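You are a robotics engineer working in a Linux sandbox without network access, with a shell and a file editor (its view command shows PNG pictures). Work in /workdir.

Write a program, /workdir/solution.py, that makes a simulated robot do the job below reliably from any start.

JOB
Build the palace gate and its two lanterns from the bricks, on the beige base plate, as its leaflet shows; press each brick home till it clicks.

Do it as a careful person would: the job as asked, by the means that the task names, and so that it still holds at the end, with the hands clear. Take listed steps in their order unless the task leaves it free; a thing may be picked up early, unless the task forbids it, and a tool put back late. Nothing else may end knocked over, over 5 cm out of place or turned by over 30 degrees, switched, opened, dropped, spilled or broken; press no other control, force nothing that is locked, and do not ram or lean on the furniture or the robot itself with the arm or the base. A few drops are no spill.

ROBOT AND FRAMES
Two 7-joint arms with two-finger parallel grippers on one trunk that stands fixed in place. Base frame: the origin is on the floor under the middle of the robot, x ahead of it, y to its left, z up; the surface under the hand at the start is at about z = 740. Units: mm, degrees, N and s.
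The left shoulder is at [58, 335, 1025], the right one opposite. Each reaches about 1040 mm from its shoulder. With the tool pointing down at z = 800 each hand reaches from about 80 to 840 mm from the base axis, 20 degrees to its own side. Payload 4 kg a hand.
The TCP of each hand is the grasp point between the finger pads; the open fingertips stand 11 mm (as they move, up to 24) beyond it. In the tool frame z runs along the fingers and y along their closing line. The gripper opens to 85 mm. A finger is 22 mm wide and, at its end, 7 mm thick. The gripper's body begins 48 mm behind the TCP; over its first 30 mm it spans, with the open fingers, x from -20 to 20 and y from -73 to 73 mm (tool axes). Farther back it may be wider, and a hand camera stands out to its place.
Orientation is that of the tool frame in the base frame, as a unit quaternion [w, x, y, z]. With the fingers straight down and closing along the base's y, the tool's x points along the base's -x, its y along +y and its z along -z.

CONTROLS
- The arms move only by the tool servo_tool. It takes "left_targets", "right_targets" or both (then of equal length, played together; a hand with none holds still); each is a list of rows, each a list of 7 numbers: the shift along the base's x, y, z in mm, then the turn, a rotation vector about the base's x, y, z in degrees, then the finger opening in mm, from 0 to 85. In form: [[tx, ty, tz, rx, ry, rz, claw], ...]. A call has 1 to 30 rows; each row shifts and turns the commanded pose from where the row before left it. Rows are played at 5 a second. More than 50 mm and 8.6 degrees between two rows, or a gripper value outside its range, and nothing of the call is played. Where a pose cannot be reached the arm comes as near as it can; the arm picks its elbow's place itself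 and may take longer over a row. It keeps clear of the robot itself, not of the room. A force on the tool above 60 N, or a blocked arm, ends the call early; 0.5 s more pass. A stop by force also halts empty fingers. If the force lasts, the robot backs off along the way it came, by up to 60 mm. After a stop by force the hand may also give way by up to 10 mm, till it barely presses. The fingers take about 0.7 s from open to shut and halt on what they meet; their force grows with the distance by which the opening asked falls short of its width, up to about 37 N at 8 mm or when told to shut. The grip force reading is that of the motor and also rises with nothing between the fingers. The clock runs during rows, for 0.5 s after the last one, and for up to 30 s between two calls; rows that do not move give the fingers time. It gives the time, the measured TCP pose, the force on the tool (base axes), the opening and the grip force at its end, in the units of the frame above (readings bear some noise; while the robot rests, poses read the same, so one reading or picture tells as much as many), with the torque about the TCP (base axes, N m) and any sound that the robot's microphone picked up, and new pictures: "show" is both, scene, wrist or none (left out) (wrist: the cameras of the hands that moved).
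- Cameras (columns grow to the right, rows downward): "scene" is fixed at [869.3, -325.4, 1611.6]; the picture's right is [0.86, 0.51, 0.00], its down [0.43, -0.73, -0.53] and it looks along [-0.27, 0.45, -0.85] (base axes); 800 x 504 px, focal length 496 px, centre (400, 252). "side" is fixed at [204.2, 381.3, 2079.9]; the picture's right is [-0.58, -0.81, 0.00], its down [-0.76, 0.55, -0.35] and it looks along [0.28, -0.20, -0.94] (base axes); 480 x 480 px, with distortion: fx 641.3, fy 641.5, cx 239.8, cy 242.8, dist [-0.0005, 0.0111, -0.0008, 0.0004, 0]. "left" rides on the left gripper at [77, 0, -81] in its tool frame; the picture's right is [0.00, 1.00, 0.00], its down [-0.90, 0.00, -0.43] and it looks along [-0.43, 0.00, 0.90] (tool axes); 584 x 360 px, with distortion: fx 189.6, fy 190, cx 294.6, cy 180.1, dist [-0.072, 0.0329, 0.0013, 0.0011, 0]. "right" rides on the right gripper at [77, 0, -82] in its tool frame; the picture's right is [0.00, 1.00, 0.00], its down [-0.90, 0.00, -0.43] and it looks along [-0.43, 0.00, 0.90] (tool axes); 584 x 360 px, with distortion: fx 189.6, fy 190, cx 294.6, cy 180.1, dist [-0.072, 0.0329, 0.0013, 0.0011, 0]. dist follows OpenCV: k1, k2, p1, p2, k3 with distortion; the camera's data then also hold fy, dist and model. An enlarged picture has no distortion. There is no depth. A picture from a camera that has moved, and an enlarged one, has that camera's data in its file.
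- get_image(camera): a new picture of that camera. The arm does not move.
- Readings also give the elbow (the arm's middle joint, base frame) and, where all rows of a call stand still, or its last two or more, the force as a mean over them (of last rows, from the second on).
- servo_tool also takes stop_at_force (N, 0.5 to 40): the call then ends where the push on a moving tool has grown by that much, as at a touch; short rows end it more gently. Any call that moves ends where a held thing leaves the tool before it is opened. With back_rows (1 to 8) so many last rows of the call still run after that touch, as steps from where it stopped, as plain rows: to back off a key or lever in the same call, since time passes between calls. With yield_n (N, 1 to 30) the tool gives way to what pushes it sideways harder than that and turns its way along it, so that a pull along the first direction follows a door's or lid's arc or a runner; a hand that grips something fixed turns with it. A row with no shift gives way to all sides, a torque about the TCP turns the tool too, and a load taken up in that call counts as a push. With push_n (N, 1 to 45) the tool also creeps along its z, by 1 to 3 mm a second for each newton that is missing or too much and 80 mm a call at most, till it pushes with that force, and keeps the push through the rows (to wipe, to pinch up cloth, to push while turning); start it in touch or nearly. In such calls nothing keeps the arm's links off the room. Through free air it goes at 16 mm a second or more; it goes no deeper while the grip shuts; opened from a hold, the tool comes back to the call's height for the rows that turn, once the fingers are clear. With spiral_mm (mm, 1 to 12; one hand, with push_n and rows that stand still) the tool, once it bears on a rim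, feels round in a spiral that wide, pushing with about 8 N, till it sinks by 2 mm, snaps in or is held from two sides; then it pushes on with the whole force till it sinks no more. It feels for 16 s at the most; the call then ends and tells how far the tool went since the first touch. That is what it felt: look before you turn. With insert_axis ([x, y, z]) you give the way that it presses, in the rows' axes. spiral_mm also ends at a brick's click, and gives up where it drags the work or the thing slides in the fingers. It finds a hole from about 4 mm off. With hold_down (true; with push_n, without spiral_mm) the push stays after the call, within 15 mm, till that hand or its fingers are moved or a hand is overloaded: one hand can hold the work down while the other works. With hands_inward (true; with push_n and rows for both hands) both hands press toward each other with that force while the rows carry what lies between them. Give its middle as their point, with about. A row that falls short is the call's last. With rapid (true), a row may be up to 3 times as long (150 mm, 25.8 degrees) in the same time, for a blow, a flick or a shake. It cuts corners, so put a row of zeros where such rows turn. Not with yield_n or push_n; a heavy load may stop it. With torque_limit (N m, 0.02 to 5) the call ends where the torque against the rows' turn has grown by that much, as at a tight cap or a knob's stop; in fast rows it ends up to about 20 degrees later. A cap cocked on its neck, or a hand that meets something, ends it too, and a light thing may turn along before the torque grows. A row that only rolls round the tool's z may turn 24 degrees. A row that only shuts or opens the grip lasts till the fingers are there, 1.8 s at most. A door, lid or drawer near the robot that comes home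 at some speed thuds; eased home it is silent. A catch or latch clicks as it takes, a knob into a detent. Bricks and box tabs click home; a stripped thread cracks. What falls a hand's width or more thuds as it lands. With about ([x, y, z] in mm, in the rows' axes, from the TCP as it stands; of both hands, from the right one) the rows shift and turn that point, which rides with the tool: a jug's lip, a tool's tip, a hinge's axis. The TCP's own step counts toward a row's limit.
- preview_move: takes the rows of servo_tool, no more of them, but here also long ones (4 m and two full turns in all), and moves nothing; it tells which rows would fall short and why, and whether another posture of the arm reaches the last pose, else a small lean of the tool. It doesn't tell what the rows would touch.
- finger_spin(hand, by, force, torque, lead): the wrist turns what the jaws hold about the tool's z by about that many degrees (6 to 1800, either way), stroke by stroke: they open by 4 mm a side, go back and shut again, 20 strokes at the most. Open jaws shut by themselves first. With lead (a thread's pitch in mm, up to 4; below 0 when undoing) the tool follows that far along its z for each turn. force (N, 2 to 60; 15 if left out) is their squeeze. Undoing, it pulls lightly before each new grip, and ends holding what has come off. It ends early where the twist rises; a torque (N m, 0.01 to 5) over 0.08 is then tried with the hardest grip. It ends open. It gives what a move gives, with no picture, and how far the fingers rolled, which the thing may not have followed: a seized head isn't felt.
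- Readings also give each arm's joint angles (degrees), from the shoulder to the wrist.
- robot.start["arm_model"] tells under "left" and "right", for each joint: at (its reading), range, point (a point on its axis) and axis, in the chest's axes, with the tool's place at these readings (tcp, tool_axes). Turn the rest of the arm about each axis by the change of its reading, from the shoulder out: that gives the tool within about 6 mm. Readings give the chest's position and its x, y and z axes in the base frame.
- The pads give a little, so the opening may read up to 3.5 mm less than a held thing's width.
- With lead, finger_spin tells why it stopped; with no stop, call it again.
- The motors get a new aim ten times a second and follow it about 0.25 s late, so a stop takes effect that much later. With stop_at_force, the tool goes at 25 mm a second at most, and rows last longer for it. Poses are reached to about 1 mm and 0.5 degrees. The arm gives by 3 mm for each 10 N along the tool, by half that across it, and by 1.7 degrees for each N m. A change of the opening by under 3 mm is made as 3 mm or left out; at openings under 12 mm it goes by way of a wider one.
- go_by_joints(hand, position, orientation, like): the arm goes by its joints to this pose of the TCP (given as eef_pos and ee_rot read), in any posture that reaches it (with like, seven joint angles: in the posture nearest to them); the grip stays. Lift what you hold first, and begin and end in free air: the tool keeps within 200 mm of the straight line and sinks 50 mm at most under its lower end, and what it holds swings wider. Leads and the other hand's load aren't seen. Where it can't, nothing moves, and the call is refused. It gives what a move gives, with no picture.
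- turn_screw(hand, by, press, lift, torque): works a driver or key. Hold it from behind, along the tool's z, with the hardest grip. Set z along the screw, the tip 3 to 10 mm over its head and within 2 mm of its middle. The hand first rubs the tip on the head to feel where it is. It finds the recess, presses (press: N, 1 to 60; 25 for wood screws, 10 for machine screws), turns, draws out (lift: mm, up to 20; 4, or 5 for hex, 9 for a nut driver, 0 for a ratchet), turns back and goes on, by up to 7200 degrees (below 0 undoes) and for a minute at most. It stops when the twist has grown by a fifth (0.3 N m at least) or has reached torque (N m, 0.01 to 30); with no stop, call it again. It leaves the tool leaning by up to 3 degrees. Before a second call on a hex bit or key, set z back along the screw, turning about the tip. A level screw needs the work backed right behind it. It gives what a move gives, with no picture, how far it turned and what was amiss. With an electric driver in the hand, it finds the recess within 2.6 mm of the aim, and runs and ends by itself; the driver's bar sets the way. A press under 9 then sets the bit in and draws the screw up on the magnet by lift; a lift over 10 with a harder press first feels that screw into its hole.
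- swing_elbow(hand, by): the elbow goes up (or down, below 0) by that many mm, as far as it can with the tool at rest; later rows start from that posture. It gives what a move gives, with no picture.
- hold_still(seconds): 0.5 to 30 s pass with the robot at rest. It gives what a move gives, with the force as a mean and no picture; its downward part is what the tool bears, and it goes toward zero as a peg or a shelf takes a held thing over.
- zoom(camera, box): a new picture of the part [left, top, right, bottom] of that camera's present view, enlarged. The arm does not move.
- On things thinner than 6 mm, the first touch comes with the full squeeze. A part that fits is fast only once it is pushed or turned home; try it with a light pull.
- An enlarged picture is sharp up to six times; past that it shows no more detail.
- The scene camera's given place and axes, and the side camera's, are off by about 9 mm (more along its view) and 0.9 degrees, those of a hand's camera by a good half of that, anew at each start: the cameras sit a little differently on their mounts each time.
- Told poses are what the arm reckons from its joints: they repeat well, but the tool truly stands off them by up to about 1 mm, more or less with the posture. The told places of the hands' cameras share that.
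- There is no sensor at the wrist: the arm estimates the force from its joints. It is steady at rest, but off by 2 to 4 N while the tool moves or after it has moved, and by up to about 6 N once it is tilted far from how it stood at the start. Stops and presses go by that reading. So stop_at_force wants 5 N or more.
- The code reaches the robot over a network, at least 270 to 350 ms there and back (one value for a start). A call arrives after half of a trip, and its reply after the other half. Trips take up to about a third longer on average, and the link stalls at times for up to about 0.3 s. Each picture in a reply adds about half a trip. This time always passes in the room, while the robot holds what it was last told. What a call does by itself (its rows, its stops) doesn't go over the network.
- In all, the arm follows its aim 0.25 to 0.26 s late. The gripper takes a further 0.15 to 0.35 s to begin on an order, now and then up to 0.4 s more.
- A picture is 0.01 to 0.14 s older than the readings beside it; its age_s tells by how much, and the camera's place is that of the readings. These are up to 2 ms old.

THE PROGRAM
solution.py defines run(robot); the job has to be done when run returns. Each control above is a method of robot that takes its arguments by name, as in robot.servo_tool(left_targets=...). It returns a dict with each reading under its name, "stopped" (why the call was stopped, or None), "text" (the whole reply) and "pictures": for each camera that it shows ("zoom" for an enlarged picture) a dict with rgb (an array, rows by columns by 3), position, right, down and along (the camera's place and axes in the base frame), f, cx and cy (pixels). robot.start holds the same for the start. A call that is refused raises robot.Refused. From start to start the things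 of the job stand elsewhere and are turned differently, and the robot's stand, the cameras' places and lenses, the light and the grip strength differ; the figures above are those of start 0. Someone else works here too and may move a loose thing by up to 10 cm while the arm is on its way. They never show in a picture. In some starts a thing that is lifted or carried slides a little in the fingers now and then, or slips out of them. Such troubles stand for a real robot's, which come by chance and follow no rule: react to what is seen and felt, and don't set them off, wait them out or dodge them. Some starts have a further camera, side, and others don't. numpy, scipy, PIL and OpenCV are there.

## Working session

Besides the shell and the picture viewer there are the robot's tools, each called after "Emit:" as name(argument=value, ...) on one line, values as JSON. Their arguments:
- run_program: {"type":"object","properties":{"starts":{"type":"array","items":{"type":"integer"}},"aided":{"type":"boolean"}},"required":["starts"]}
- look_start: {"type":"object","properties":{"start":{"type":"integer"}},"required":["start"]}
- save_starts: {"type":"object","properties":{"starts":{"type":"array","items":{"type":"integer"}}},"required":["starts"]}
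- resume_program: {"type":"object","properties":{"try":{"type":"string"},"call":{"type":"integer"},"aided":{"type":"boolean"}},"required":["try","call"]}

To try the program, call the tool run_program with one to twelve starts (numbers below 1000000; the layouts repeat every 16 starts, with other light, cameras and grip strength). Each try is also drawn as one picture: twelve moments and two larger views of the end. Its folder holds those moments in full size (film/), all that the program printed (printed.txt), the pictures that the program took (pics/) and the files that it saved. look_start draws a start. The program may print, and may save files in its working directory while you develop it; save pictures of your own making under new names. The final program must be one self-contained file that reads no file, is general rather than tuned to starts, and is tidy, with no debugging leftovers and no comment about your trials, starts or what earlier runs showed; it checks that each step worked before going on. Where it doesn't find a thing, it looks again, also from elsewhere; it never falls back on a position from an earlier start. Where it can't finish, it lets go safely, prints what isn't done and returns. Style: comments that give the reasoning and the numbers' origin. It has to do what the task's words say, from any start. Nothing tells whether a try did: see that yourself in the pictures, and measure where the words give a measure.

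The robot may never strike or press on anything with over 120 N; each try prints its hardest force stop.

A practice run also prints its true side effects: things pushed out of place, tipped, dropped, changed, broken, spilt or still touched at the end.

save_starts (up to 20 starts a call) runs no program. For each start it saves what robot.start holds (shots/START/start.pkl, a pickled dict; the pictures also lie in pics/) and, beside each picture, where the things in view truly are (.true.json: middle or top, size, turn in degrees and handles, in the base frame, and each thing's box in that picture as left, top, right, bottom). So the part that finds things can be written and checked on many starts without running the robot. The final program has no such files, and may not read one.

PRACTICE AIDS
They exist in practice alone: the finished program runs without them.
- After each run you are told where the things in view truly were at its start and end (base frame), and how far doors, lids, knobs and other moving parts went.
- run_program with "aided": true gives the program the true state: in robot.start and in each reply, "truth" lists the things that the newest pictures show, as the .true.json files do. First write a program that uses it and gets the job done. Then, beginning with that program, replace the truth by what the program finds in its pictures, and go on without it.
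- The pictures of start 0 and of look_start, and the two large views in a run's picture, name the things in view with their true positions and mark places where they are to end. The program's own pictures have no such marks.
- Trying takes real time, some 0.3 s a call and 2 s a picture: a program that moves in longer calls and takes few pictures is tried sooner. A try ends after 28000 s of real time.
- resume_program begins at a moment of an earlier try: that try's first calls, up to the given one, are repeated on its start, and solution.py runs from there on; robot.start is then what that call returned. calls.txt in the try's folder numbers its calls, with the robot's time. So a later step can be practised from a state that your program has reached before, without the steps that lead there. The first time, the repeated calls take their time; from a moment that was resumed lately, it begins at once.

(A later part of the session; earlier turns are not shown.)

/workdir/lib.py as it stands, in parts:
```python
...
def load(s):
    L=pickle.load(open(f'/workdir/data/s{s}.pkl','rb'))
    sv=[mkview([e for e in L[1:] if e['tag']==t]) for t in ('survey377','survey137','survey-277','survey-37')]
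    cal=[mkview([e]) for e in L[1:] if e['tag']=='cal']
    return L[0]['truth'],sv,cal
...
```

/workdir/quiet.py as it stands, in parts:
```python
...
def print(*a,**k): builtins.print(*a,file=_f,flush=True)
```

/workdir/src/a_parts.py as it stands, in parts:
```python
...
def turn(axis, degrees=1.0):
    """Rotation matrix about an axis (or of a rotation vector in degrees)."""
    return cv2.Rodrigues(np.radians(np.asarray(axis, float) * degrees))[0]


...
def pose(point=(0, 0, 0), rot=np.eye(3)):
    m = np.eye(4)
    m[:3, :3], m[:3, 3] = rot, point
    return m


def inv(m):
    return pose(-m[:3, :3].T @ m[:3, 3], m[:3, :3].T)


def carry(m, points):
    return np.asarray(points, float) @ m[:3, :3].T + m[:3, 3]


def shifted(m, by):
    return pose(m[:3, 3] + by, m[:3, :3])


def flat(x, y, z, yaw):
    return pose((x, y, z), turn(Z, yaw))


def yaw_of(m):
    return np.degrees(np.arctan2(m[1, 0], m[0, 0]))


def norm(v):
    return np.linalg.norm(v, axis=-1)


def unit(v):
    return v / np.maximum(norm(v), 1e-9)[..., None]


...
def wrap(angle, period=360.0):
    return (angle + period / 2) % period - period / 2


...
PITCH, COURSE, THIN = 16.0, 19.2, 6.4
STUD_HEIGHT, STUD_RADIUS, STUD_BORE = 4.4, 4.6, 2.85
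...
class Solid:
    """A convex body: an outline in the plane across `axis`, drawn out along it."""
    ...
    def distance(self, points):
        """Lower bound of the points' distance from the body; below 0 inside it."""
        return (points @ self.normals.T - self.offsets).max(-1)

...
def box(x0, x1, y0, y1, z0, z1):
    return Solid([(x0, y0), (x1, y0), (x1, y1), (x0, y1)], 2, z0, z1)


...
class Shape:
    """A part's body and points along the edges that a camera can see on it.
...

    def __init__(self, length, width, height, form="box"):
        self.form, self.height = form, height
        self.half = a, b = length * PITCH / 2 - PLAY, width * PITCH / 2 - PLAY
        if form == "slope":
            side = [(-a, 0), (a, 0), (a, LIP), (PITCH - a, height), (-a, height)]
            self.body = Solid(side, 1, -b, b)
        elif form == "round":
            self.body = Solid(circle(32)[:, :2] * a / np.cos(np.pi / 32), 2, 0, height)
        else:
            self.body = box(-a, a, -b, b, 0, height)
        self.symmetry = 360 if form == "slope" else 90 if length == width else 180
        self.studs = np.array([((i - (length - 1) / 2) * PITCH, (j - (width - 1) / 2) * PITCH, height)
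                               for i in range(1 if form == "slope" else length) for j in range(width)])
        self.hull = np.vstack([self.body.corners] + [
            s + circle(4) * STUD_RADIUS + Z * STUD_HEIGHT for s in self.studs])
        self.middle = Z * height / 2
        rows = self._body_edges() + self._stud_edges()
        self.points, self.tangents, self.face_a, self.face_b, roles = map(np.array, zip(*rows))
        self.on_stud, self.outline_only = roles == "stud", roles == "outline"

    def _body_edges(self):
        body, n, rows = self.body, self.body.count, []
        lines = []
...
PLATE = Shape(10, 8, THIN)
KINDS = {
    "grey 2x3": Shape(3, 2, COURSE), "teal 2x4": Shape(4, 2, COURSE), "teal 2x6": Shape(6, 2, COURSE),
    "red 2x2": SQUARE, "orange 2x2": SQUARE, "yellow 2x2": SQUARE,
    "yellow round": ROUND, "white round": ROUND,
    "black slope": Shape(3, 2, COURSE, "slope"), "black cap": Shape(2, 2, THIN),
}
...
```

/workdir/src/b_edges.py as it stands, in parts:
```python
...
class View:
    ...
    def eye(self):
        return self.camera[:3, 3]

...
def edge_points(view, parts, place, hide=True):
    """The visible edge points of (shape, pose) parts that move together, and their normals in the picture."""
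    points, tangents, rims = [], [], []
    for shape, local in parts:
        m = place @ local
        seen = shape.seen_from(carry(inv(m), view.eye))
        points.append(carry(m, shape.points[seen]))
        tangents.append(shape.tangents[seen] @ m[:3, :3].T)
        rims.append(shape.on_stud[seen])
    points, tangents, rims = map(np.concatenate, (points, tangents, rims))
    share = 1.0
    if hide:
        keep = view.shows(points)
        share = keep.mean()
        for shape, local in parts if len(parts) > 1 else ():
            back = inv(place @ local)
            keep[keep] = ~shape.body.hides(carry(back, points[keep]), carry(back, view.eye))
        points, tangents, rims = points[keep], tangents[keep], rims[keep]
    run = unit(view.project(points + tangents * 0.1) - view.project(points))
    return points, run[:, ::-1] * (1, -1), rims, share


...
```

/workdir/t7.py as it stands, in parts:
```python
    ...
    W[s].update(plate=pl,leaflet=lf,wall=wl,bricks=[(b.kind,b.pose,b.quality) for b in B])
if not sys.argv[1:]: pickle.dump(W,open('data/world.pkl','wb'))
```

View /workdir/v/t.png

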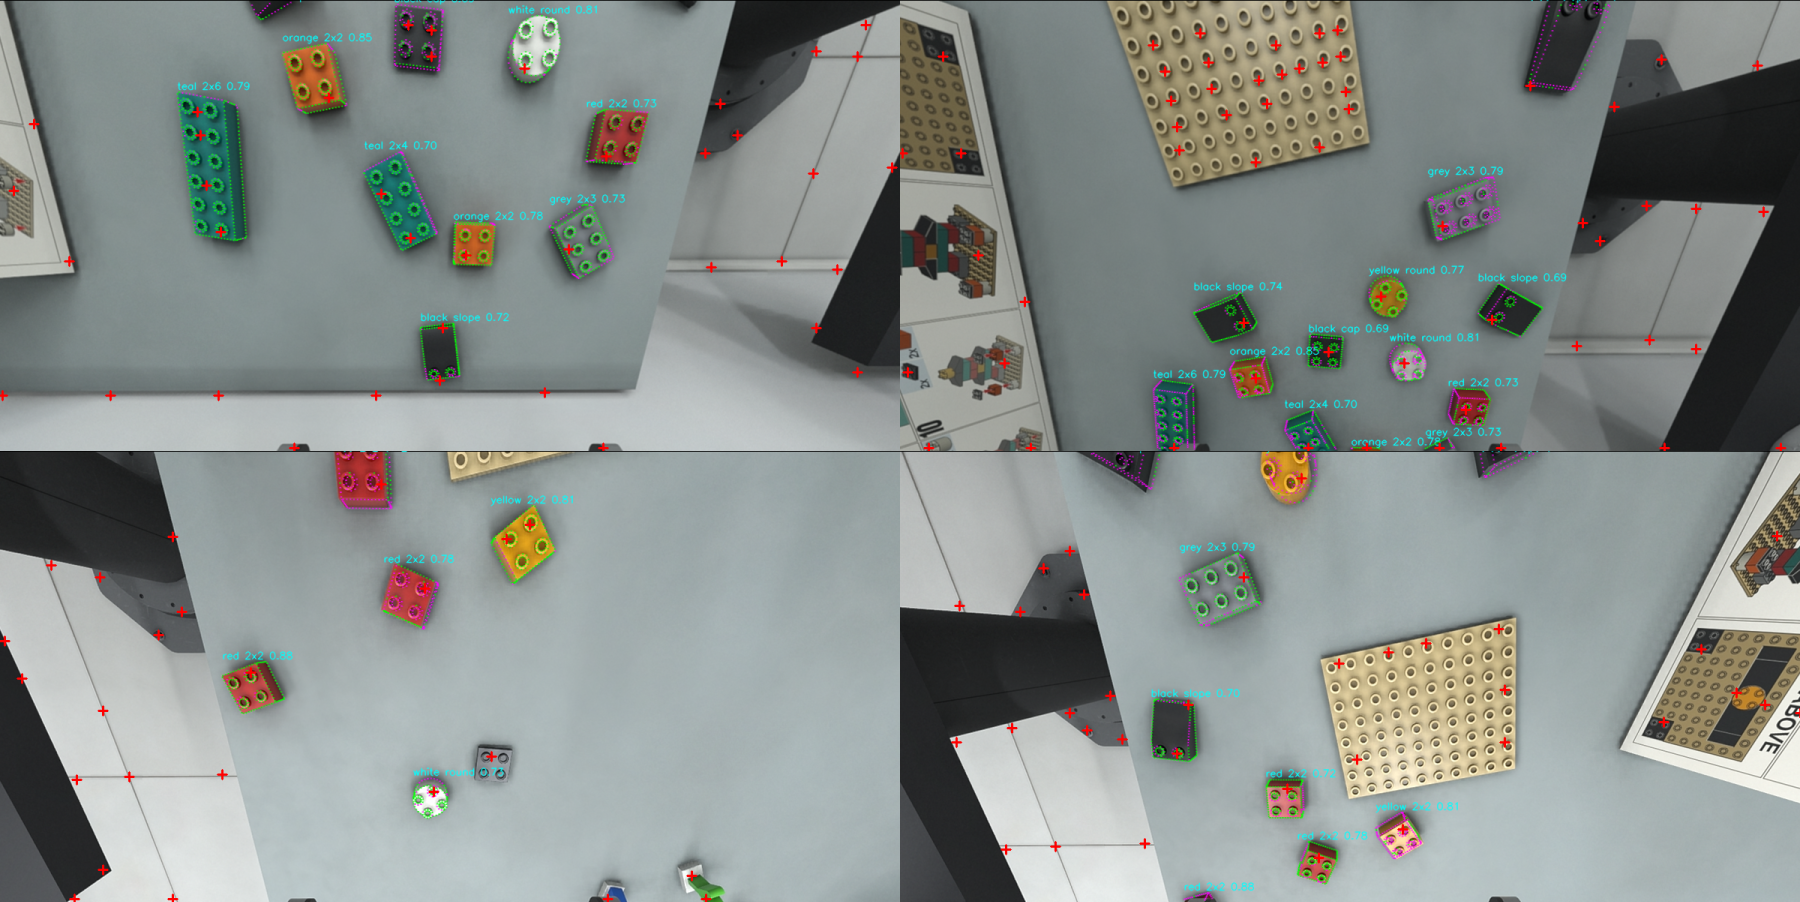

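```bash
cd /workdir; python3 - <<'E'
p='src/a_parts.py'; s=open(p).read()
s=s.replace('def __init__(self, length, width, height, form="box"):','def __init__(self, length, width, height, form="box", black=False):')
s=s.replace('''        self.on_stud, self.outline_only = roles == "stud", roles == "outline"
''','''        self.on_stud, self.outline_only = roles == "stud", roles == "outline"
        self.light_rim = self.on_stud & (not black)     # glare can turn black's light and shade round
        self.bounds = box(-a, a, -b, b, 0, height + STUD_HEIGHT)
''')
s=s.replace('Shape(3, 2, COURSE, "slope"), "black cap": Shape(2, 2, THIN),','Shape(3, 2, COURSE, "slope", black=True), "black cap": Shape(2, 2, THIN, black=True),')
s+='''

# ------------------------------------------------------------------ the model on the leaflet
# (kind, u, v, course, yaw) in the leaflet's order, on the plate's frame: u along its ten
# studs, v along its eight, from its middle. The gate stands in the second and third row
# from the back, the lanterns in the front corners.
MODEL = [(kind, pose((u, v, THIN + course * COURSE), turn(Z, yaw))) for kind, u, v, course, yaw in [
    ("grey 2x3", -40, 32, 0, 0), ("grey 2x3", 40, 32, 0, 0),                                        # step 2
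    ("red 2x2", -32, 32, 1, 0), ("red 2x2", 32, 32, 1, 0),                                          # step 3
    ("teal 2x6", 0, 32, 2, 0),                                                                      # step 4
    ("yellow 2x2", 0, 32, 3, 0), ("black slope", -40, 32, 3, 180), ("black slope", 40, 32, 3, 0),   # step 5
    ("red 2x2", -16, 32, 4, 0), ("red 2x2", 16, 32, 4, 0),                                          # step 6
    ("teal 2x4", 0, 32, 5, 0),                                                                      # step 7
    ("black slope", -24, 32, 6, 180), ("black slope", 24, 32, 6, 0), ("yellow round", 0, 32, 7, 0),  # step 8
    ("white round", -64, -48, 0, 0), ("white round", 64, -48, 0, 0),                                # step 9
    ("orange 2x2", -64, -48, 1, 0), ("orange 2x2", 64, -48, 1, 0),                                  # step 10
    ("black cap", -64, -48, 2, 0), ("black cap", 64, -48, 2, 0),
]]
'''
open(p,'w').write(s)
p='src/b_edges.py'; s=open(p).read()
s=s.replace("rims.append(shape.on_stud[seen])","rims.append(shape.light_rim[seen])")
open(p,'w').write(s)
E
cat > src/d_arm.py <<'E'


# ------------------------------------------------------------------ the arm and the hand

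UPPER_ARM, FOREARM, HAND_LENGTH = 420.8, 314.4, 309.5      # from the arm model; the last is wrist to TCP
REACH = 724.0       # shoulder to wrist; 11 mm short of the straight arm
JOINT_LIMITS = np.array([170, 121, 170, 140, 170, 113, 166])     # a few degrees inside the ranges
CAMERA = pose((77, 0, -81.5), np.array([[0, 1, 0], [-0.903, 0, -0.43], [-0.43, 0, 0.903]]).T)    # in the tool frame
DOWN = turn(Y, 180)     # the tool's axes with the fingers straight down


def tip_length(opening):
    """How far the fingertips stand beyond the TCP; they swing on an arc."""
    return np.interp(opening, (0, 20, 32, 44, 60, 85), (23.8, 24.0, 23.3, 21.8, 18.8, 10.9))


# A finger's section from its tip back: (distance from the tip, thickness).
FINGER = ((0, 7), (10, 9), (20, 13), (29, 17), (38, 21))


def hand_balls(opening):
    """Rows of (x, y, z, radius) that cover the hand, in the tool frame."""
    half, tip = opening / 2, tip_length(opening)
    knuckle = 59 + max(opening - 44, 0) * 0.2
    side = [(x, half + t, tip - back, 0) for back, thick in FINGER for t in (0, thick) for x in (-11, 0, 11)]
    side += [(x, y, z, 8) for x in (-12, 0, 12) for y, z in (
        (half + 24, tip - 51), ((half + 24 + knuckle) / 2, (tip - 126) / 2), (knuckle, -75), (half + 8, tip - 48),
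        (45, -85), (25, -60))]
    side += [(x, 12, z, 5) for x in (-52, -40) for z in (-85, -100, -115)]                 # box on the back
    side += [(x, 9, z, 5) for x in (55, 73, 86, 98) for z in (-85, -107)]                  # camera
    side += [(x, y, z, 12) for x in (45, 70) for y in (12, 34) for z in (-152, -173)]      # wrist housing
    side = np.array(side, float)
    column = [(0, 0, -68, 20), (0, 0, -112, 42), (0, 0, -150, 46), (0, 0, -190, 49), (0, 0, -230, 52),
              (0, 0, -270, 58), (0, 0, -HAND_LENGTH, 62)]
    return np.vstack([side, side * (1, -1, 1, 1), column])


def hand_solids(opening):
    """The parts of the hand that its own camera sees, a little larger than they are."""
    half, tip = opening / 2, tip_length(opening)
    solids = [box(-26, 26, -48, 48, -120, -46)]
    for s in (1, -1):
        for width, outline in (
                (12.5, [(half + 0.6, tip + 1.5), (half + 9, tip + 1.5), (half + 24, tip - 38), (half + 0.6, tip - 39)]),
                (22, [(half + 3, tip - 37), (half + 34, tip - 41), (78, -75), (5, -75)])):
            solids.append(Solid(np.array(outline) * (s, 1), 0, -width, width))
    return solids


def axis_turns(axis, degrees):
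    return Rotation.from_rotvec(np.outer(degrees, axis), degrees=True).as_matrix()


class Arm:
    """An arm as a ball joint at shoulder and wrist with a hinge between, which is true to about 12 mm."""

    def __init__(self, name, shoulder):
        self.name, self.shoulder = name, np.asarray(shoulder, float)
        self.side = 1 if name == "left" else -1
        self.signs = np.array([-self.side, 1, self.side, 1, self.side, 1, self.side])

    def _elbow_circle(self, tool):
        line = tool[:3, 3] - tool[:3, 2] * HAND_LENGTH - self.shoulder
        length = norm(line)
        along = line / length
        up = unit(Z - along * along[2])
        return length, along, up, np.cross(up, along) * self.side

    def stretch(self, tool):
        return norm(tool[:3, 3] - tool[:3, 2] * HAND_LENGTH - self.shoulder)

    def swivel(self, tool, elbow):
        """How far the elbow leans outward from its highest place."""
        _, _, up, out = self._elbow_circle(tool)
        return np.degrees(np.arctan2((elbow - self.shoulder) @ out, (elbow - self.shoulder) @ up))

    def joints(self, tool, swivel):
        length, along, up, out = self._elbow_circle(tool)
        ahead = np.clip((UPPER_ARM ** 2 - FOREARM ** 2 + length ** 2) / (2 * length), 0, UPPER_ARM - 0.1)
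        lean = np.radians(swivel)
        upper = along * ahead + np.sqrt(UPPER_ARM ** 2 - ahead ** 2) * (up * np.cos(lean) + out * np.sin(lean))
        angles, frame = [], np.eye(3)
        for link in (upper, along * length - upper, tool[:3, 2]):
            d = link @ frame
            roll, bend = np.degrees([np.arctan2(d[1], d[0]), np.arctan2(np.hypot(d[0], d[1]), d[2])])
            frame = frame @ turn(Z, roll) @ turn(Y, bend)
            angles += [roll, bend]
        angles.append(yaw_of(frame.T @ tool[:3, :3]) + 180)
        return wrap(np.array(angles) * self.signs)

    def places(self, joints):
        """Elbows, wrists and tool poses for rows of joint angles."""
        q = np.atleast_2d(joints) * self.signs
        upper = axis_turns(Z, q[:, 0]) @ axis_turns(Y, q[:, 1])
        fore = upper @ axis_turns(Z, q[:, 2]) @ axis_turns(Y, q[:, 3])
        hand = fore @ axis_turns(Z, q[:, 4]) @ axis_turns(Y, q[:, 5]) @ axis_turns(Z, q[:, 6] - 180)
        elbows = self.shoulder + upper[:, :, 2] * UPPER_ARM
        wrists = elbows + fore[:, :, 2] * FOREARM
        tools = np.tile(np.eye(4), (len(q), 1, 1))
        tools[:, :3, :3], tools[:, :3, 3] = hand, wrists + hand[:, :, 2] * HAND_LENGTH
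        return elbows, wrists, tools

    def balls(self, joints, hand):
        """Centres and radii of the balls that cover the arm and the hand, for rows of joint angles."""
        elbows, wrists, tools = self.places(joints)
        centres = [np.einsum("nij,kj->nki", tools[:, :3, :3], hand[:, :3]) + tools[:, None, :3, 3],
                   elbows[:, None] + (self.shoulder - elbows)[:, None] * np.array([0, 0.2, 0.4, 0.6])[:, None],
                   elbows[:, None] + (wrists - elbows)[:, None] * np.array([0.2, 0.4, 0.6, 0.8])[:, None]]
        radii = np.r_[hand[:, 3], 80, 70, 65, 65, 62, 60, 60, 60]
        return np.concatenate(centres, 1).reshape(-1, 3), np.tile(radii, len(tools))


class Room:
    """What an arm has to keep clear of: the table, large things, bricks and the other arm."""

    def __init__(self, table, large=(), small=(), other_arm=None):
        self.table, self.other_arm = table, other_arm
        self.large = [(solid, inv(place)) for solid, place in large]
        self.normals = np.array([solid.normals @ place[:3, :3].T for solid, place in small]).reshape(-1, 3)
        self.offsets = np.array([solid.offsets + solid.normals @ place[:3, :3].T @ place[:3, 3]
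                                 for solid, place in small]).reshape(-1)
        self.top = max([carry(place, solid.corners)[:, 2].max() for solid, place in small], default=table)

    def gaps(self, centres, radii):
        """The least gaps to the large things and the other arm, to the bricks and to the table."""
        wide = min([(solid.distance(carry(back, centres)) - radii).min() for solid, back in self.large],
                   default=99.0)
        if self.other_arm is not None:
            others, sizes = self.other_arm
            big = radii > 4
            squares = (np.sum(centres[big] ** 2, 1)[:, None] + np.sum(others ** 2, 1) - 2 * centres[big] @ others.T)
            wide = min(wide, (np.sqrt(np.abs(squares)) - radii[big, None] - sizes).min() - 15)
        low, close = centres[:, 2] - radii < self.top + 30, 30.0
        if low.any() and len(self.offsets):
            apart = (centres[low] @ self.normals.T - self.offsets).reshape(low.sum(), -1, 6).max(2)
            close = min(close, (apart.min(1) - radii[low]).min())
        return wide, close, (centres[:, 2] - radii).min() - self.table


# Gaps to keep: large things are placed to about 4 mm, bricks seen from near by to 1 mm.
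WIDE_GAP, CLOSE_GAP, TRAVEL_GAP = 10.0, 2.5, 8.0


def postures(arm, tools, hand, room, close=CLOSE_GAP):
    """The best (cost, swivel, joint angles) in which an arm passes through the tool poses, or None."""
    stretch = [arm.stretch(tool) for tool in tools]
    if max(stretch) > REACH or min(stretch) < 255:
        return None
    for swivel in (0, -25, 25):
        joints = np.array([arm.joints(tool, swivel) for tool in tools])
        if (np.abs(joints) > JOINT_LIMITS).any() or np.ptp(joints, axis=0).max() > 90:
            continue
        wide, near, low = room.gaps(*arm.balls(joints, hand))
        if near < close or low < 0:
            return None
        if wide >= WIDE_GAP:
            cost = (0.25 * max(max(stretch) - 695, 0) + 0.12 * abs(swivel) + 0.4 * max(25 - wide, 0)
                    + 0.8 * max(close + 6 - near, 0) + 0.15 * max(np.abs(joints[:, 6]).max() - 150, 0))
            return cost, swivel, joints
    return None


def within_reach(arm, tool, reach=REACH - 4):
    """The tool pose, drawn in level toward the shoulder as far as the arm's reach demands."""
    line = tool[:3, 3] - tool[:3, 2] * HAND_LENGTH - arm.shoulder
    excess = norm(line[:2]) - np.sqrt(max(reach ** 2 - line[2] ** 2, 0))
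    return shifted(tool, -max(excess, 0) * unit(line * (1, 1, 0)))


def route(arm, start, goal, hand, room):
    """Stops (tool pose, swivel) from one such pair to another, as low as is clear, or None.

    Between stops the joints turn evenly, so the way of every ball is known.
    """
    ends = [room.gaps(*arm.balls(arm.joints(*stop), hand)) for stop in (start, goal)]
    needed = np.minimum((WIDE_GAP, TRAVEL_GAP, TRAVEL_GAP), np.min(ends, 0) - 1.5)

    def clear(a, b):
        qa, qb = arm.joints(*a), arm.joints(*b)
        count = int(3 + norm(a[0][:3, 3] - b[0][:3, 3]) / 12 + np.abs(qa - qb).max() / 5)
        joints = np.linspace(qa, qb, count)
        return (np.abs(joints[1:]) < JOINT_LIMITS + 4).all() and all(room.gaps(*arm.balls(joints, hand)) >= needed)

    def link(a, b, inward, depth):
        """Stops after a up to b. Even turns make the tool sag or bulge, so long ways are split."""
        middle = arm.places((arm.joints(*a) + arm.joints(*b)) / 2)[2][0]
        level = (a[0][2, 3] + b[0][2, 3]) / 2
        if not inward and abs(middle[2, 3] - level) < 20 and clear(a, b):
            return [b]
        if depth == 0:
            return None
        middle[2, 3] = level
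        middle[:2, 3] += inward * unit(arm.shoulder[:2] * (1, 0.5) - middle[:2, 3])
        stop = within_reach(arm, middle), (a[1] + b[1]) / 2
        first = link(a, stop, 0, depth - 1)
        second = first and link(stop, b, 0, depth - 1)
        return second and first + second

    def raised(stop, rise, inward):
        tool = shifted(stop[0], Z * rise + inward * unit((arm.shoulder * (1, 0.5, 0) - stop[0][:3, 3]) * (1, 1, 0)))
        return within_reach(arm, tool), stop[1]

    heights = start[0][2, 3], goal[0][2, 3]
    levels = sorted({*heights, *np.arange(min(heights) + 30, room.table + 330, 35)})
    for aside, inward in ((0, 0), (0, 90), (60, 0), (60, 90), (120, 150)):
        for level in levels:
            stops = [start]
            if level > heights[0] + 1 or aside:
                stops.append(raised(start, max(level - heights[0], 0), aside))
            leave = len(stops)
            if level > heights[1] + 1 or aside:
                stops.append(raised(goal, max(level - heights[1], 0), aside))
            stops.append(goal)
            way = []
            for k, (a, b) in enumerate(zip(stops, stops[1:]), 1):
                part = link(a, b, inward, 2) if k == leave else link(a, b, 0, 0)
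                if not part:
                    break
                way += part
            else:
                return way
    return None
E
cat > src/e_plan.py <<'E'


# ------------------------------------------------------------------ choosing grips

class Grip:
    """A way to hold a brick: `tool` is the tool's pose in the brick's frame."""

    def __init__(self, shape, rest, yaw, lean, roll=0, lowest=4.0, along=0.0):
        # `rest` turns the brick as it lies; `lowest` is the fingertips' height over what it lies on.
        corners = shape.body.corners @ rest.T
        floor = (shape.hull @ rest.T)[:, 2].min()
        level = turn(Z, yaw)
        across = corners @ level[:, 1]
        self.width = np.ptp(across)
        self.lean, self.roll, self.yaw = lean, roll, yaw
        self.opening = min(self.width + 16, 85)
        # Over the studs that a sloped brick rests on; over the middle of the others.
        point = rest @ (shape.middle - X * (8 if shape.form == "slope" and self.width < 40 else 0))
        point += level[:, 1] * (across.min() + self.width / 2 - point @ level[:, 1]) + level[:, 0] * along
        axes = level @ turn(X, roll) @ turn(Y, lean) @ DOWN
        depth = min(8.0, max(corners[:, 2].max() - floor - lowest, 2) / 2)
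        spread = (self.opening / 2 + 7) * abs(axes[2, 1]) + 11 * abs(axes[2, 0])
        point[2] = floor + lowest + spread - depth * axes[2, 2]
        tool = pose(point - axes[:, 2] * (tip_length(self.width) - depth), axes)
        self.tool = pose(rot=rest.T) @ tool
        self.cost = 0.5 * abs(lean) + 0.02 * lean ** 2 + 2 * abs(roll) + 0.6 * abs(along)


def lowest_tips(kind, on_plate):
    """Fingertips' height over the brick's underside: clear of the plate's studs, or of the brick below."""
    return 1.2 if kind == "black cap" else STUD_HEIGHT + 2.2 if on_plate else 4.0


def building_grips(kind, on_plate):
    """Grips across the brick's two studs, with the hand leaning about the closing line if reach needs it."""
    shape = KINDS[kind]
    yaws = range(0, 360, 45 if shape.form == "round" else 90 if shape.symmetry == 90 else 180)
    grips = [Grip(shape, np.eye(3), yaw, lean, lowest=lowest_tips(kind, on_plate))
             for yaw in yaws for lean in (0, 5, -5, 10, -10, 15, -15, 20, -20, 26, -26)]
    for grip in grips:
        grip.cost += 3 * (grip.yaw % 90 != 0)
    return sorted(grips, key=lambda grip: grip.cost)


def fetching_grips(kind):
    """Any grip that will do to bring an upright brick to a better place."""
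    shape = KINDS[kind]
    lowest = 1.2 if shape.height < COURSE or shape.form == "slope" else 2.5
    room = shape.half[0] - 14
    grips = [Grip(shape, np.eye(3), yaw, lean, roll, lowest, along)
             for yaw in range(0, 360, 15 if shape.form == "round" else 90)
             for along in ((0, -room / 2, room / 2) if yaw % 180 == 0 and room > 9 and shape.form == "box" else (0,))
             for lean in (0, 8, -8, 16, -16, 24, -24, 32, -32) for roll in (0, 10, -10, 20, -20)]
    return sorted((grip for grip in grips if grip.width < 70), key=lambda grip: grip.cost)


def brick_balls(shape, in_tool):
    low, high = shape.bounds.corners.min(0), shape.bounds.corners.max(0)
    grid = np.stack(np.meshgrid(*(np.linspace(a, b, int((b - a) / 16) + 2) for a, b in zip(low, high))), -1)
    points = carry(in_tool, grid.reshape(-1, 3))
    return np.column_stack([points, np.zeros(len(points))])


HOVER = 38.0    # lift that takes fingertips and a held brick 14 mm over the bricks that lie about
SEAT_HOVER = 30.0


def can_take(arm, place, grip, room):
    tool = place @ grip.tool
    return postures(arm, [shifted(tool, Z * h) for h in (0, HOVER / 2, HOVER)], hand_balls(grip.opening), room)


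def can_seat(arm, target, grip, room):
    tool = target @ grip.tool
    return postures(arm, [shifted(tool, Z * h) for h in (0, SEAT_HOVER)], hand_balls(grip.width + 8), room, 1.0)


def symmetric(shape, place):
    return [place @ flat(0, 0, 0, yaw) for yaw in range(0, 360, shape.symmetry)]
E
cat > t9.py <<'E'
from lib import *
import sys
np.set_printoptions(precision=0,suppress=True,linewidth=170)
W=pickle.load(open('data/world.pkl','rb'))
A={h:Arm(h,(60,330*s,1025)) for h,s in (('left',1),('right',-1))}
WALL=box(-2000,2000,0,500,-1000,1500)
def park(a): return pose((340,a.shoulder[1],1060),turn(Z,180)@DOWN)
def room(w,h,small):
    o=A['right' if h=='left' else 'left']; c,r=o.balls(o.joints(park(o),0),hand_balls(48))
    wall=w['wall'] if w['wall'] is not None else flat(600,560,740,0)
    return Room(740,[(WALL,wall),(LEAFLET,w['leaflet'])],small,(c[r>7],r[r>7]))
for s,w in W.items():
    t=time.time(); print(s,'plate',w['plate'][:2,3],round(yaw_of(w['plate'])))
    for flip in (0,180):
        pl=w['plate']@flat(0,0,0,flip); out=[]
        for i,(kind,loc) in enumerate(MODEL):
            small=[(PLATE.bounds,pl)]+[(KINDS[k].bounds,pl@l) for k,l in MODEL[:i]]
            best=(99,'--')
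            for h in A:
                R=room(w,h,small)
                for g in building_grips(kind,loc[2,3]<7):
                    if g.cost>best[0]: break
                    r=can_seat(A[h],pl@loc,g,R)
                    if r and r[0]+g.cost<best[0]: best=(r[0]+g.cost,h[0].upper()+'%d'%abs(g.lean))
            out.append(best)
        print('  ',flip,'%.0f'%sum(o[0] for o in out),' '.join(o[1] for o in out))
    hard=[]
    for i,(kind,p,q) in enumerate(w['bricks']):
        small=[(PLATE.bounds,w['plate'])]+[(KINDS[k].bounds,pp) for j,(k,pp,_) in enumerate(w['bricks']) if j!=i]
        best=(999,None)
        for h in A:
            R=room(w,h,small)
            for g in fetching_grips(kind):
                if g.cost>best[0]: break
                r=can_take(A[h],p,g,R)
                if r and r[0]+g.cost<best[0]: best=(r[0]+g.cost,g)
        g=best[1]
        if g is None or abs(g.lean)>10 or g.roll or g.width>40: hard.append((kind,p[:2,3],round(yaw_of(p)),g and (g.lean,g.roll,round(g.width))))
    print('   hard',str(hard).replace('array',''),'%.1f'%(time.time()-t))
E
python3 t7.py 7 | tail -1 | sed 's/patch.*wall//'; python3 t9.py
```

```text
7  (np.float64(495.0), -1) 0.25 0.03 {} q 0.65 err [4.7 1. ] t 1 7
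0 plate [574.  77.] 170
   0 50 R0 L0 L0 R0 R0 R0 L0 R0 R0 R0 R0 R0 R0 R0 L0 L0 L0 L0 L0 R0
   180 50 L0 L0 R0 L0 R0 L0 R0 L0 L0 L0 L0 L0 L0 L0 L0 L0 R0 L0 L0 R0
   hard [('black slope', ([766.,  42.]), -93, (16, 0, 48)), ('black slope', ([678., 500.]), 6, (-16, 0, 48)), ('grey 2x3', ([749., 280.]), 160, (0, 0, 48))] 1.4
1 plate [694. -35.] 157
   0 289 R5 R0 R5 R0 R0 R0 R5 R0 R0 R0 R0 R5 R0 R5 L20 L0 -- L0 -- L0
   180 170 L0 L15 L0 L10 L5 L10 L5 L15 L5 L10 L10 L10 L15 L10 L0 R5 R0 R5 L0 R5
   hard [('orange 2x2', ([585., 443.]), 60, (-16, 0, 32)), ('black slope', ([ 789., -212.]), 96, (8, 0, 48)), ('teal 2x4', ([533., 194.]), 88, (0, 0, 64))] 1.6
2 plate [607.  16.] 79
   0 50 R0 L0 R0 L0 L0 L0 R0 R0 L0 L0 L0 R0 L0 L0 R0 L0 R0 L0 R0 L0
   180 50 L0 R0 L0 L0 R0 R0 L0 L0 L0 R0 L0 L0 R0 L0 R0 R0 R0 R0 L0 L0
   hard [('black slope', ([525., 182.]), -29, (0, 0, 48))] 1.4
3 plate [527.  78.] 103
   0 50 L0 L0 L0 R0 L0 L0 L0 R0 R0 L0 L0 L0 L0 L0 L0 L0 L0 L0 L0 L0
   180 50 R0 R0 R0 R0 R0 L0 L0 R0 L0 L0 L0 R0 R0 R0 R0 L0 R0 L0 L0 R0
   hard [('orange 2x2', ([377., 451.]), 7, (-16, 0, 32)), ('black slope', ([659., -78.]), -178, (0, 0, 48)), ('grey 2x3', ([783., 396.]), 51, (-8, 10, 48))] 1.7
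4 plate [659.  66.] 3
   0 108 L0 L0 L0 L0 L0 L0 L0 L0 L0 L0 L0 L0 L0 L0 R0 L5 R0 R20 L0 R20
   180 72 L5 R0 L0 L0 L0 L0 L5 R0 L0 L0 L0 L5 L0 L0 L0 L0 L0 L0 L0 L0
   hard [('grey 2x3', ([715., -83.]), 161, (0, 0, 48)), ('teal 2x4', ([560., 257.]), 97, (0, 0, 64))] 1.4
5 plate [636. 104.] 71
   0 50 L0 L0 L0 L0 L0 L0 R0 L0 L0 L0 L0 L0 L0 L0 L0 L0 L0 L0 L0 L0
   180 52 L0 L0 L0 L0 L0 L0 L0 L0 L0 L0 L0 L0 L0 L0 L0 R0 L0 R0 L0 L0
   hard [('teal 2x4', ([626., 367.]), 92, (0, 0, 64)), ('black slope', ([790.,  93.]), -154, (-16, 0, 48)), ('black slope', ([436., 320.]), 4, (0, 0, 48))] 1.4
6 plate [544.  28.] 139
   0 50 L0 L0 L0 L0 L0 L0 L0 R0 R0 R0 L0 R0 R0 R0 L0 L0 R0 L0 R0 L0
   180 50 L0 R0 R0 L0 L0 L0 L0 L0 R0 L0 L0 L0 L0 R0 L0 L0 L0 L0 L0 L0
   hard [] 1.5
7 plate [658. -19.] 11
   0 114 R0 L5 R0 L0 L0 L0 R0 L5 L0 L0 L0 L0 L5 R5 L0 R5 L0 R15 L0 R15
   180 82 R5 L0 R0 R0 R0 R0 R5 R0 R0 R0 R0 R5 R0 R0 L5 L0 L5 L0 L5 L0
   hard [('black slope', ([595., 442.]), -83, (-16, 0, 32))] 1.6
8 plate [589. 139.] 7
   0 50 L0 L0 L0 L0 L0 L0 L0 L0 L0 L0 L0 L0 L0 L0 L0 L0 L0 L0 L0 L0
   180 50 L0 R0 L0 L0 L0 L0 L0 L0 L0 L0 L0 L0 L0 L0 L0 R0 L0 L0 L0 L0
   hard [('orange 2x2', ([408., 514.]), 85, (-16, 0, 32)), ('grey 2x3', ([562., 518.]), 71, (-16, 0, 32))] 1.5
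9 plate [596.  88.] 0
   0 50 L0 L0 R0 L0 L0 L0 L0 L0 L0 L0 L0 L0 L0 L0 L0 L0 L0 L0 R0 L0
   180 50 L0 R0 L0 L0 R0 L0 L0 R0 L0 L0 L0 L0 R0 L0 L0 R0 L0 L0 L0 L0
   hard [('teal 2x4', ([601., 359.]), 88, (0, 0, 64)), ('white round', ([563., 456.]), 44, (-16, 0, 32)), ('black slope', ([859., 417.]), 88, (16, -10, 48)), ('grey 2x3', ([798., 258.]), 111, (8, 0, 48)), ('grey 2x3', ([ 598., -109.]), 22, (0, 0, 48))] 1.8
10 plate [590. -10.] 121
   0 50 R0 L0 L0 R0 R0 R0 R0 R0 R0 L0 L0 L0 R0 R0 R0 R0 R0 L0 R0 L0
   180 50 L0 L0 R0 R0 L0 L0 L0 R0 R0 L0 L0 L0 L0 L0 L0 L0 L0 L0 L0 R0
   hard [] 1.6
11 plate [638. -80.] 90
   0 63 R0 L0 R0 R0 R0 R0 R0 R0 R0 L0 R0 R0 R0 R0 R0 R5 R0 R5 R0 R0
   180 53 R0 R0 R0 R0 R0 R0 R0 R0 R0 R0 R0 R0 R0 R0 L0 R0 R0 R0 L0 R0
   hard [('grey 2x3', ([751., 485.]), 116, (-8, -10, 32))] 1.8
12 plate [676.  27.] 85
   0 87 L0 L0 R0 L0 L0 L0 R0 L0 L0 L0 L0 L0 L0 L0 R5 L5 R5 L0 R5 L5
   180 200 L0 R5 L0 R5 L5 L5 L0 R5 L5 R10 L10 L10 R15 R20 L0 R0 L0 R0 L0 R0
   hard [('orange 2x2', ([393., 442.]), 69, (-16, 0, 32)), ('black slope', ([471., -56.]), 164, (0, 0, 48)), ('grey 2x3', ([805., 392.]), 86, (8, 0, 48)), ('black slope', ([520.,  45.]), -9, (0, 0, 48))] 1.6
13 plate [561.  64.] 118
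   0 50 R0 L0 L0 L0 L0 R0 L0 R0 R0 L0 L0 L0 R0 R0 L0 L0 R0 L0 L0 L0
   180 50 L0 L0 L0 L0 R0 L0 R0 L0 L0 L0 L0 L0 L0 L0 L0 L0 L0 L0 L0 L0
   hard [('grey 2x3', ([785., 405.]), 122, (8, 0, 48)), ('black slope', ([442., 251.]), -18, (0, 0, 48)), ('black slope', ([738., -80.]), 124, (8, 0, 48))] 1.5
14 plate [526. 146.] 0
   0 50 R0 L0 R0 L0 L0 L0 L0 L0 L0 L0 L0 L0 L0 L0 R0 L0 L0 L0 R0 R0
   180 50 L0 R0 L0 R0 L0 L0 R0 R0 L0 L0 L0 L0 R0 L0 L0 R0 L0 L0 L0 R0
   hard [('black slope', ([514., 464.]), 158, (0, 0, 48))] 1.6
15 plate [547.   5.] 42
   0 50 L0 L0 L0 R0 L0 L0 L0 L0 L0 L0 L0 L0 L0 L0 R0 L0 R0 L0 L0 L0
   180 50 L0 L0 L0 R0 R0 L0 L0 R0 L0 L0 L0 R0 L0 L0 R0 R0 R0 R0 L0 L0
   hard [('teal 2x4', ([550., 290.]), 95, (0, 0, 64)), ('black slope', ([765., 123.]), 60, (8, 0, 48)), ('black cap', ([812., 259.]), 36, (-16, 0, 32)), ('black slope', ([761.,  12.]), 150, (16, 0, 32))] 1.6
```

```bash
cd /workdir; df -h . | tail -1; du -sh runs; ls runs/008_start0/pics | head -5; cat runs/008_start0/pics/001_zoom.json; echo; python3 - <<'E'
import pickle
s=pickle.load(open('shots/0/start.pkl','rb'))
print(s.keys()); print({k:v for k,v in s['pictures']['left'].items() if k!='rgb'})
E
grep -m3 -i "stop" runs/008_start0/printed.txt | cut -c1-400; grep -i -m4 "click" runs/008_start0/printed.txt | cut -c1-500
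```

```text
/dev/vda        252G  2.4G   79G   3% /
575M	runs
000_left.json
000_left.png
000_right.json
000_right.png
000_scene.json

dict_keys(['stopped', 'text', 'time', 'left_eef_pos', 'left_ee_rot', 'left_force', 'left_ft_torque', 'left_opening', 'left_grip_force', 'left_joint angles', 'left_elbow', 'right_eef_pos', 'right_ee_rot', 'right_force', 'right_ft_torque', 'right_opening', 'right_grip_force', 'right_joint angles', 'right_elbow', 'chest position', 'chest axes', 'pictures', 'arm_model'])
{'position': array([ 401.4,  257. , 1124.6]), 'right': array([0.0032, 1.    , 0.0011]), 'down': array([ 0.903 , -0.0034,  0.4297]), 'along': array([ 4.297e-01, -4.000e-04, -9.030e-01]), 'f': 189.6, 'cx': 294.6, 'cy': 180.1, 'fy': 190.0, 'dist': array([-0.072 ,  0.0329,  0.0013,  0.0011,  0.    ]), 'model': 'radial', 'age_s': 0.07}
servo right 1 {} real 1.9 t 10.9 pos [501.5, -57.0, 849.9] F [0.1, -0.2, 0.9] T [0.05, -0.12, -0.1] op 48.4 0.1 stop None {}
servo right 4 {} real 1.7 t 13.1 pos [500.5, -57.4, 771.2] F [-0.9, 0.2, 1.2] T [-0.03, -0.23, 0.04] op 48.4 0.1 stop None {}
servo right 1 {} real 2.1 t 15.3 pos [500.8, -57.1, 771.1] F [-2.2, 0.0, 1.4] T [-0.06, -0.54, 0.06] op 31.6 36.2 stop None {}
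servo right 3 {} real 2.4 t 39.0 pos [544.1, 116.1, 777.1] F [-3.5, -6.4, 16.0] T [0.44, -0.29, 0.0] op 31.6 36.6 stop None {'heard': 'click'}
servo right 3 {'push_n': 30, 'spiral_mm': 3} real 15.1 t 82.2 pos [554.7, 115.9, 796.4] F [-0.7, -2.1, 0.8] T [0.29, -0.25, 0.21] op 31.6 36.3 stop stopped in row 3 (right hand): it sank and bears again, or is held from two sides; the commanded pose is now the measured one {'the right tool went since the first touch': [3.5, 2.1, -4.2], 'heard': 'click'}
heard: clickcat: runs/008_start0/pics/001_zoom.json: No such file or directory
```

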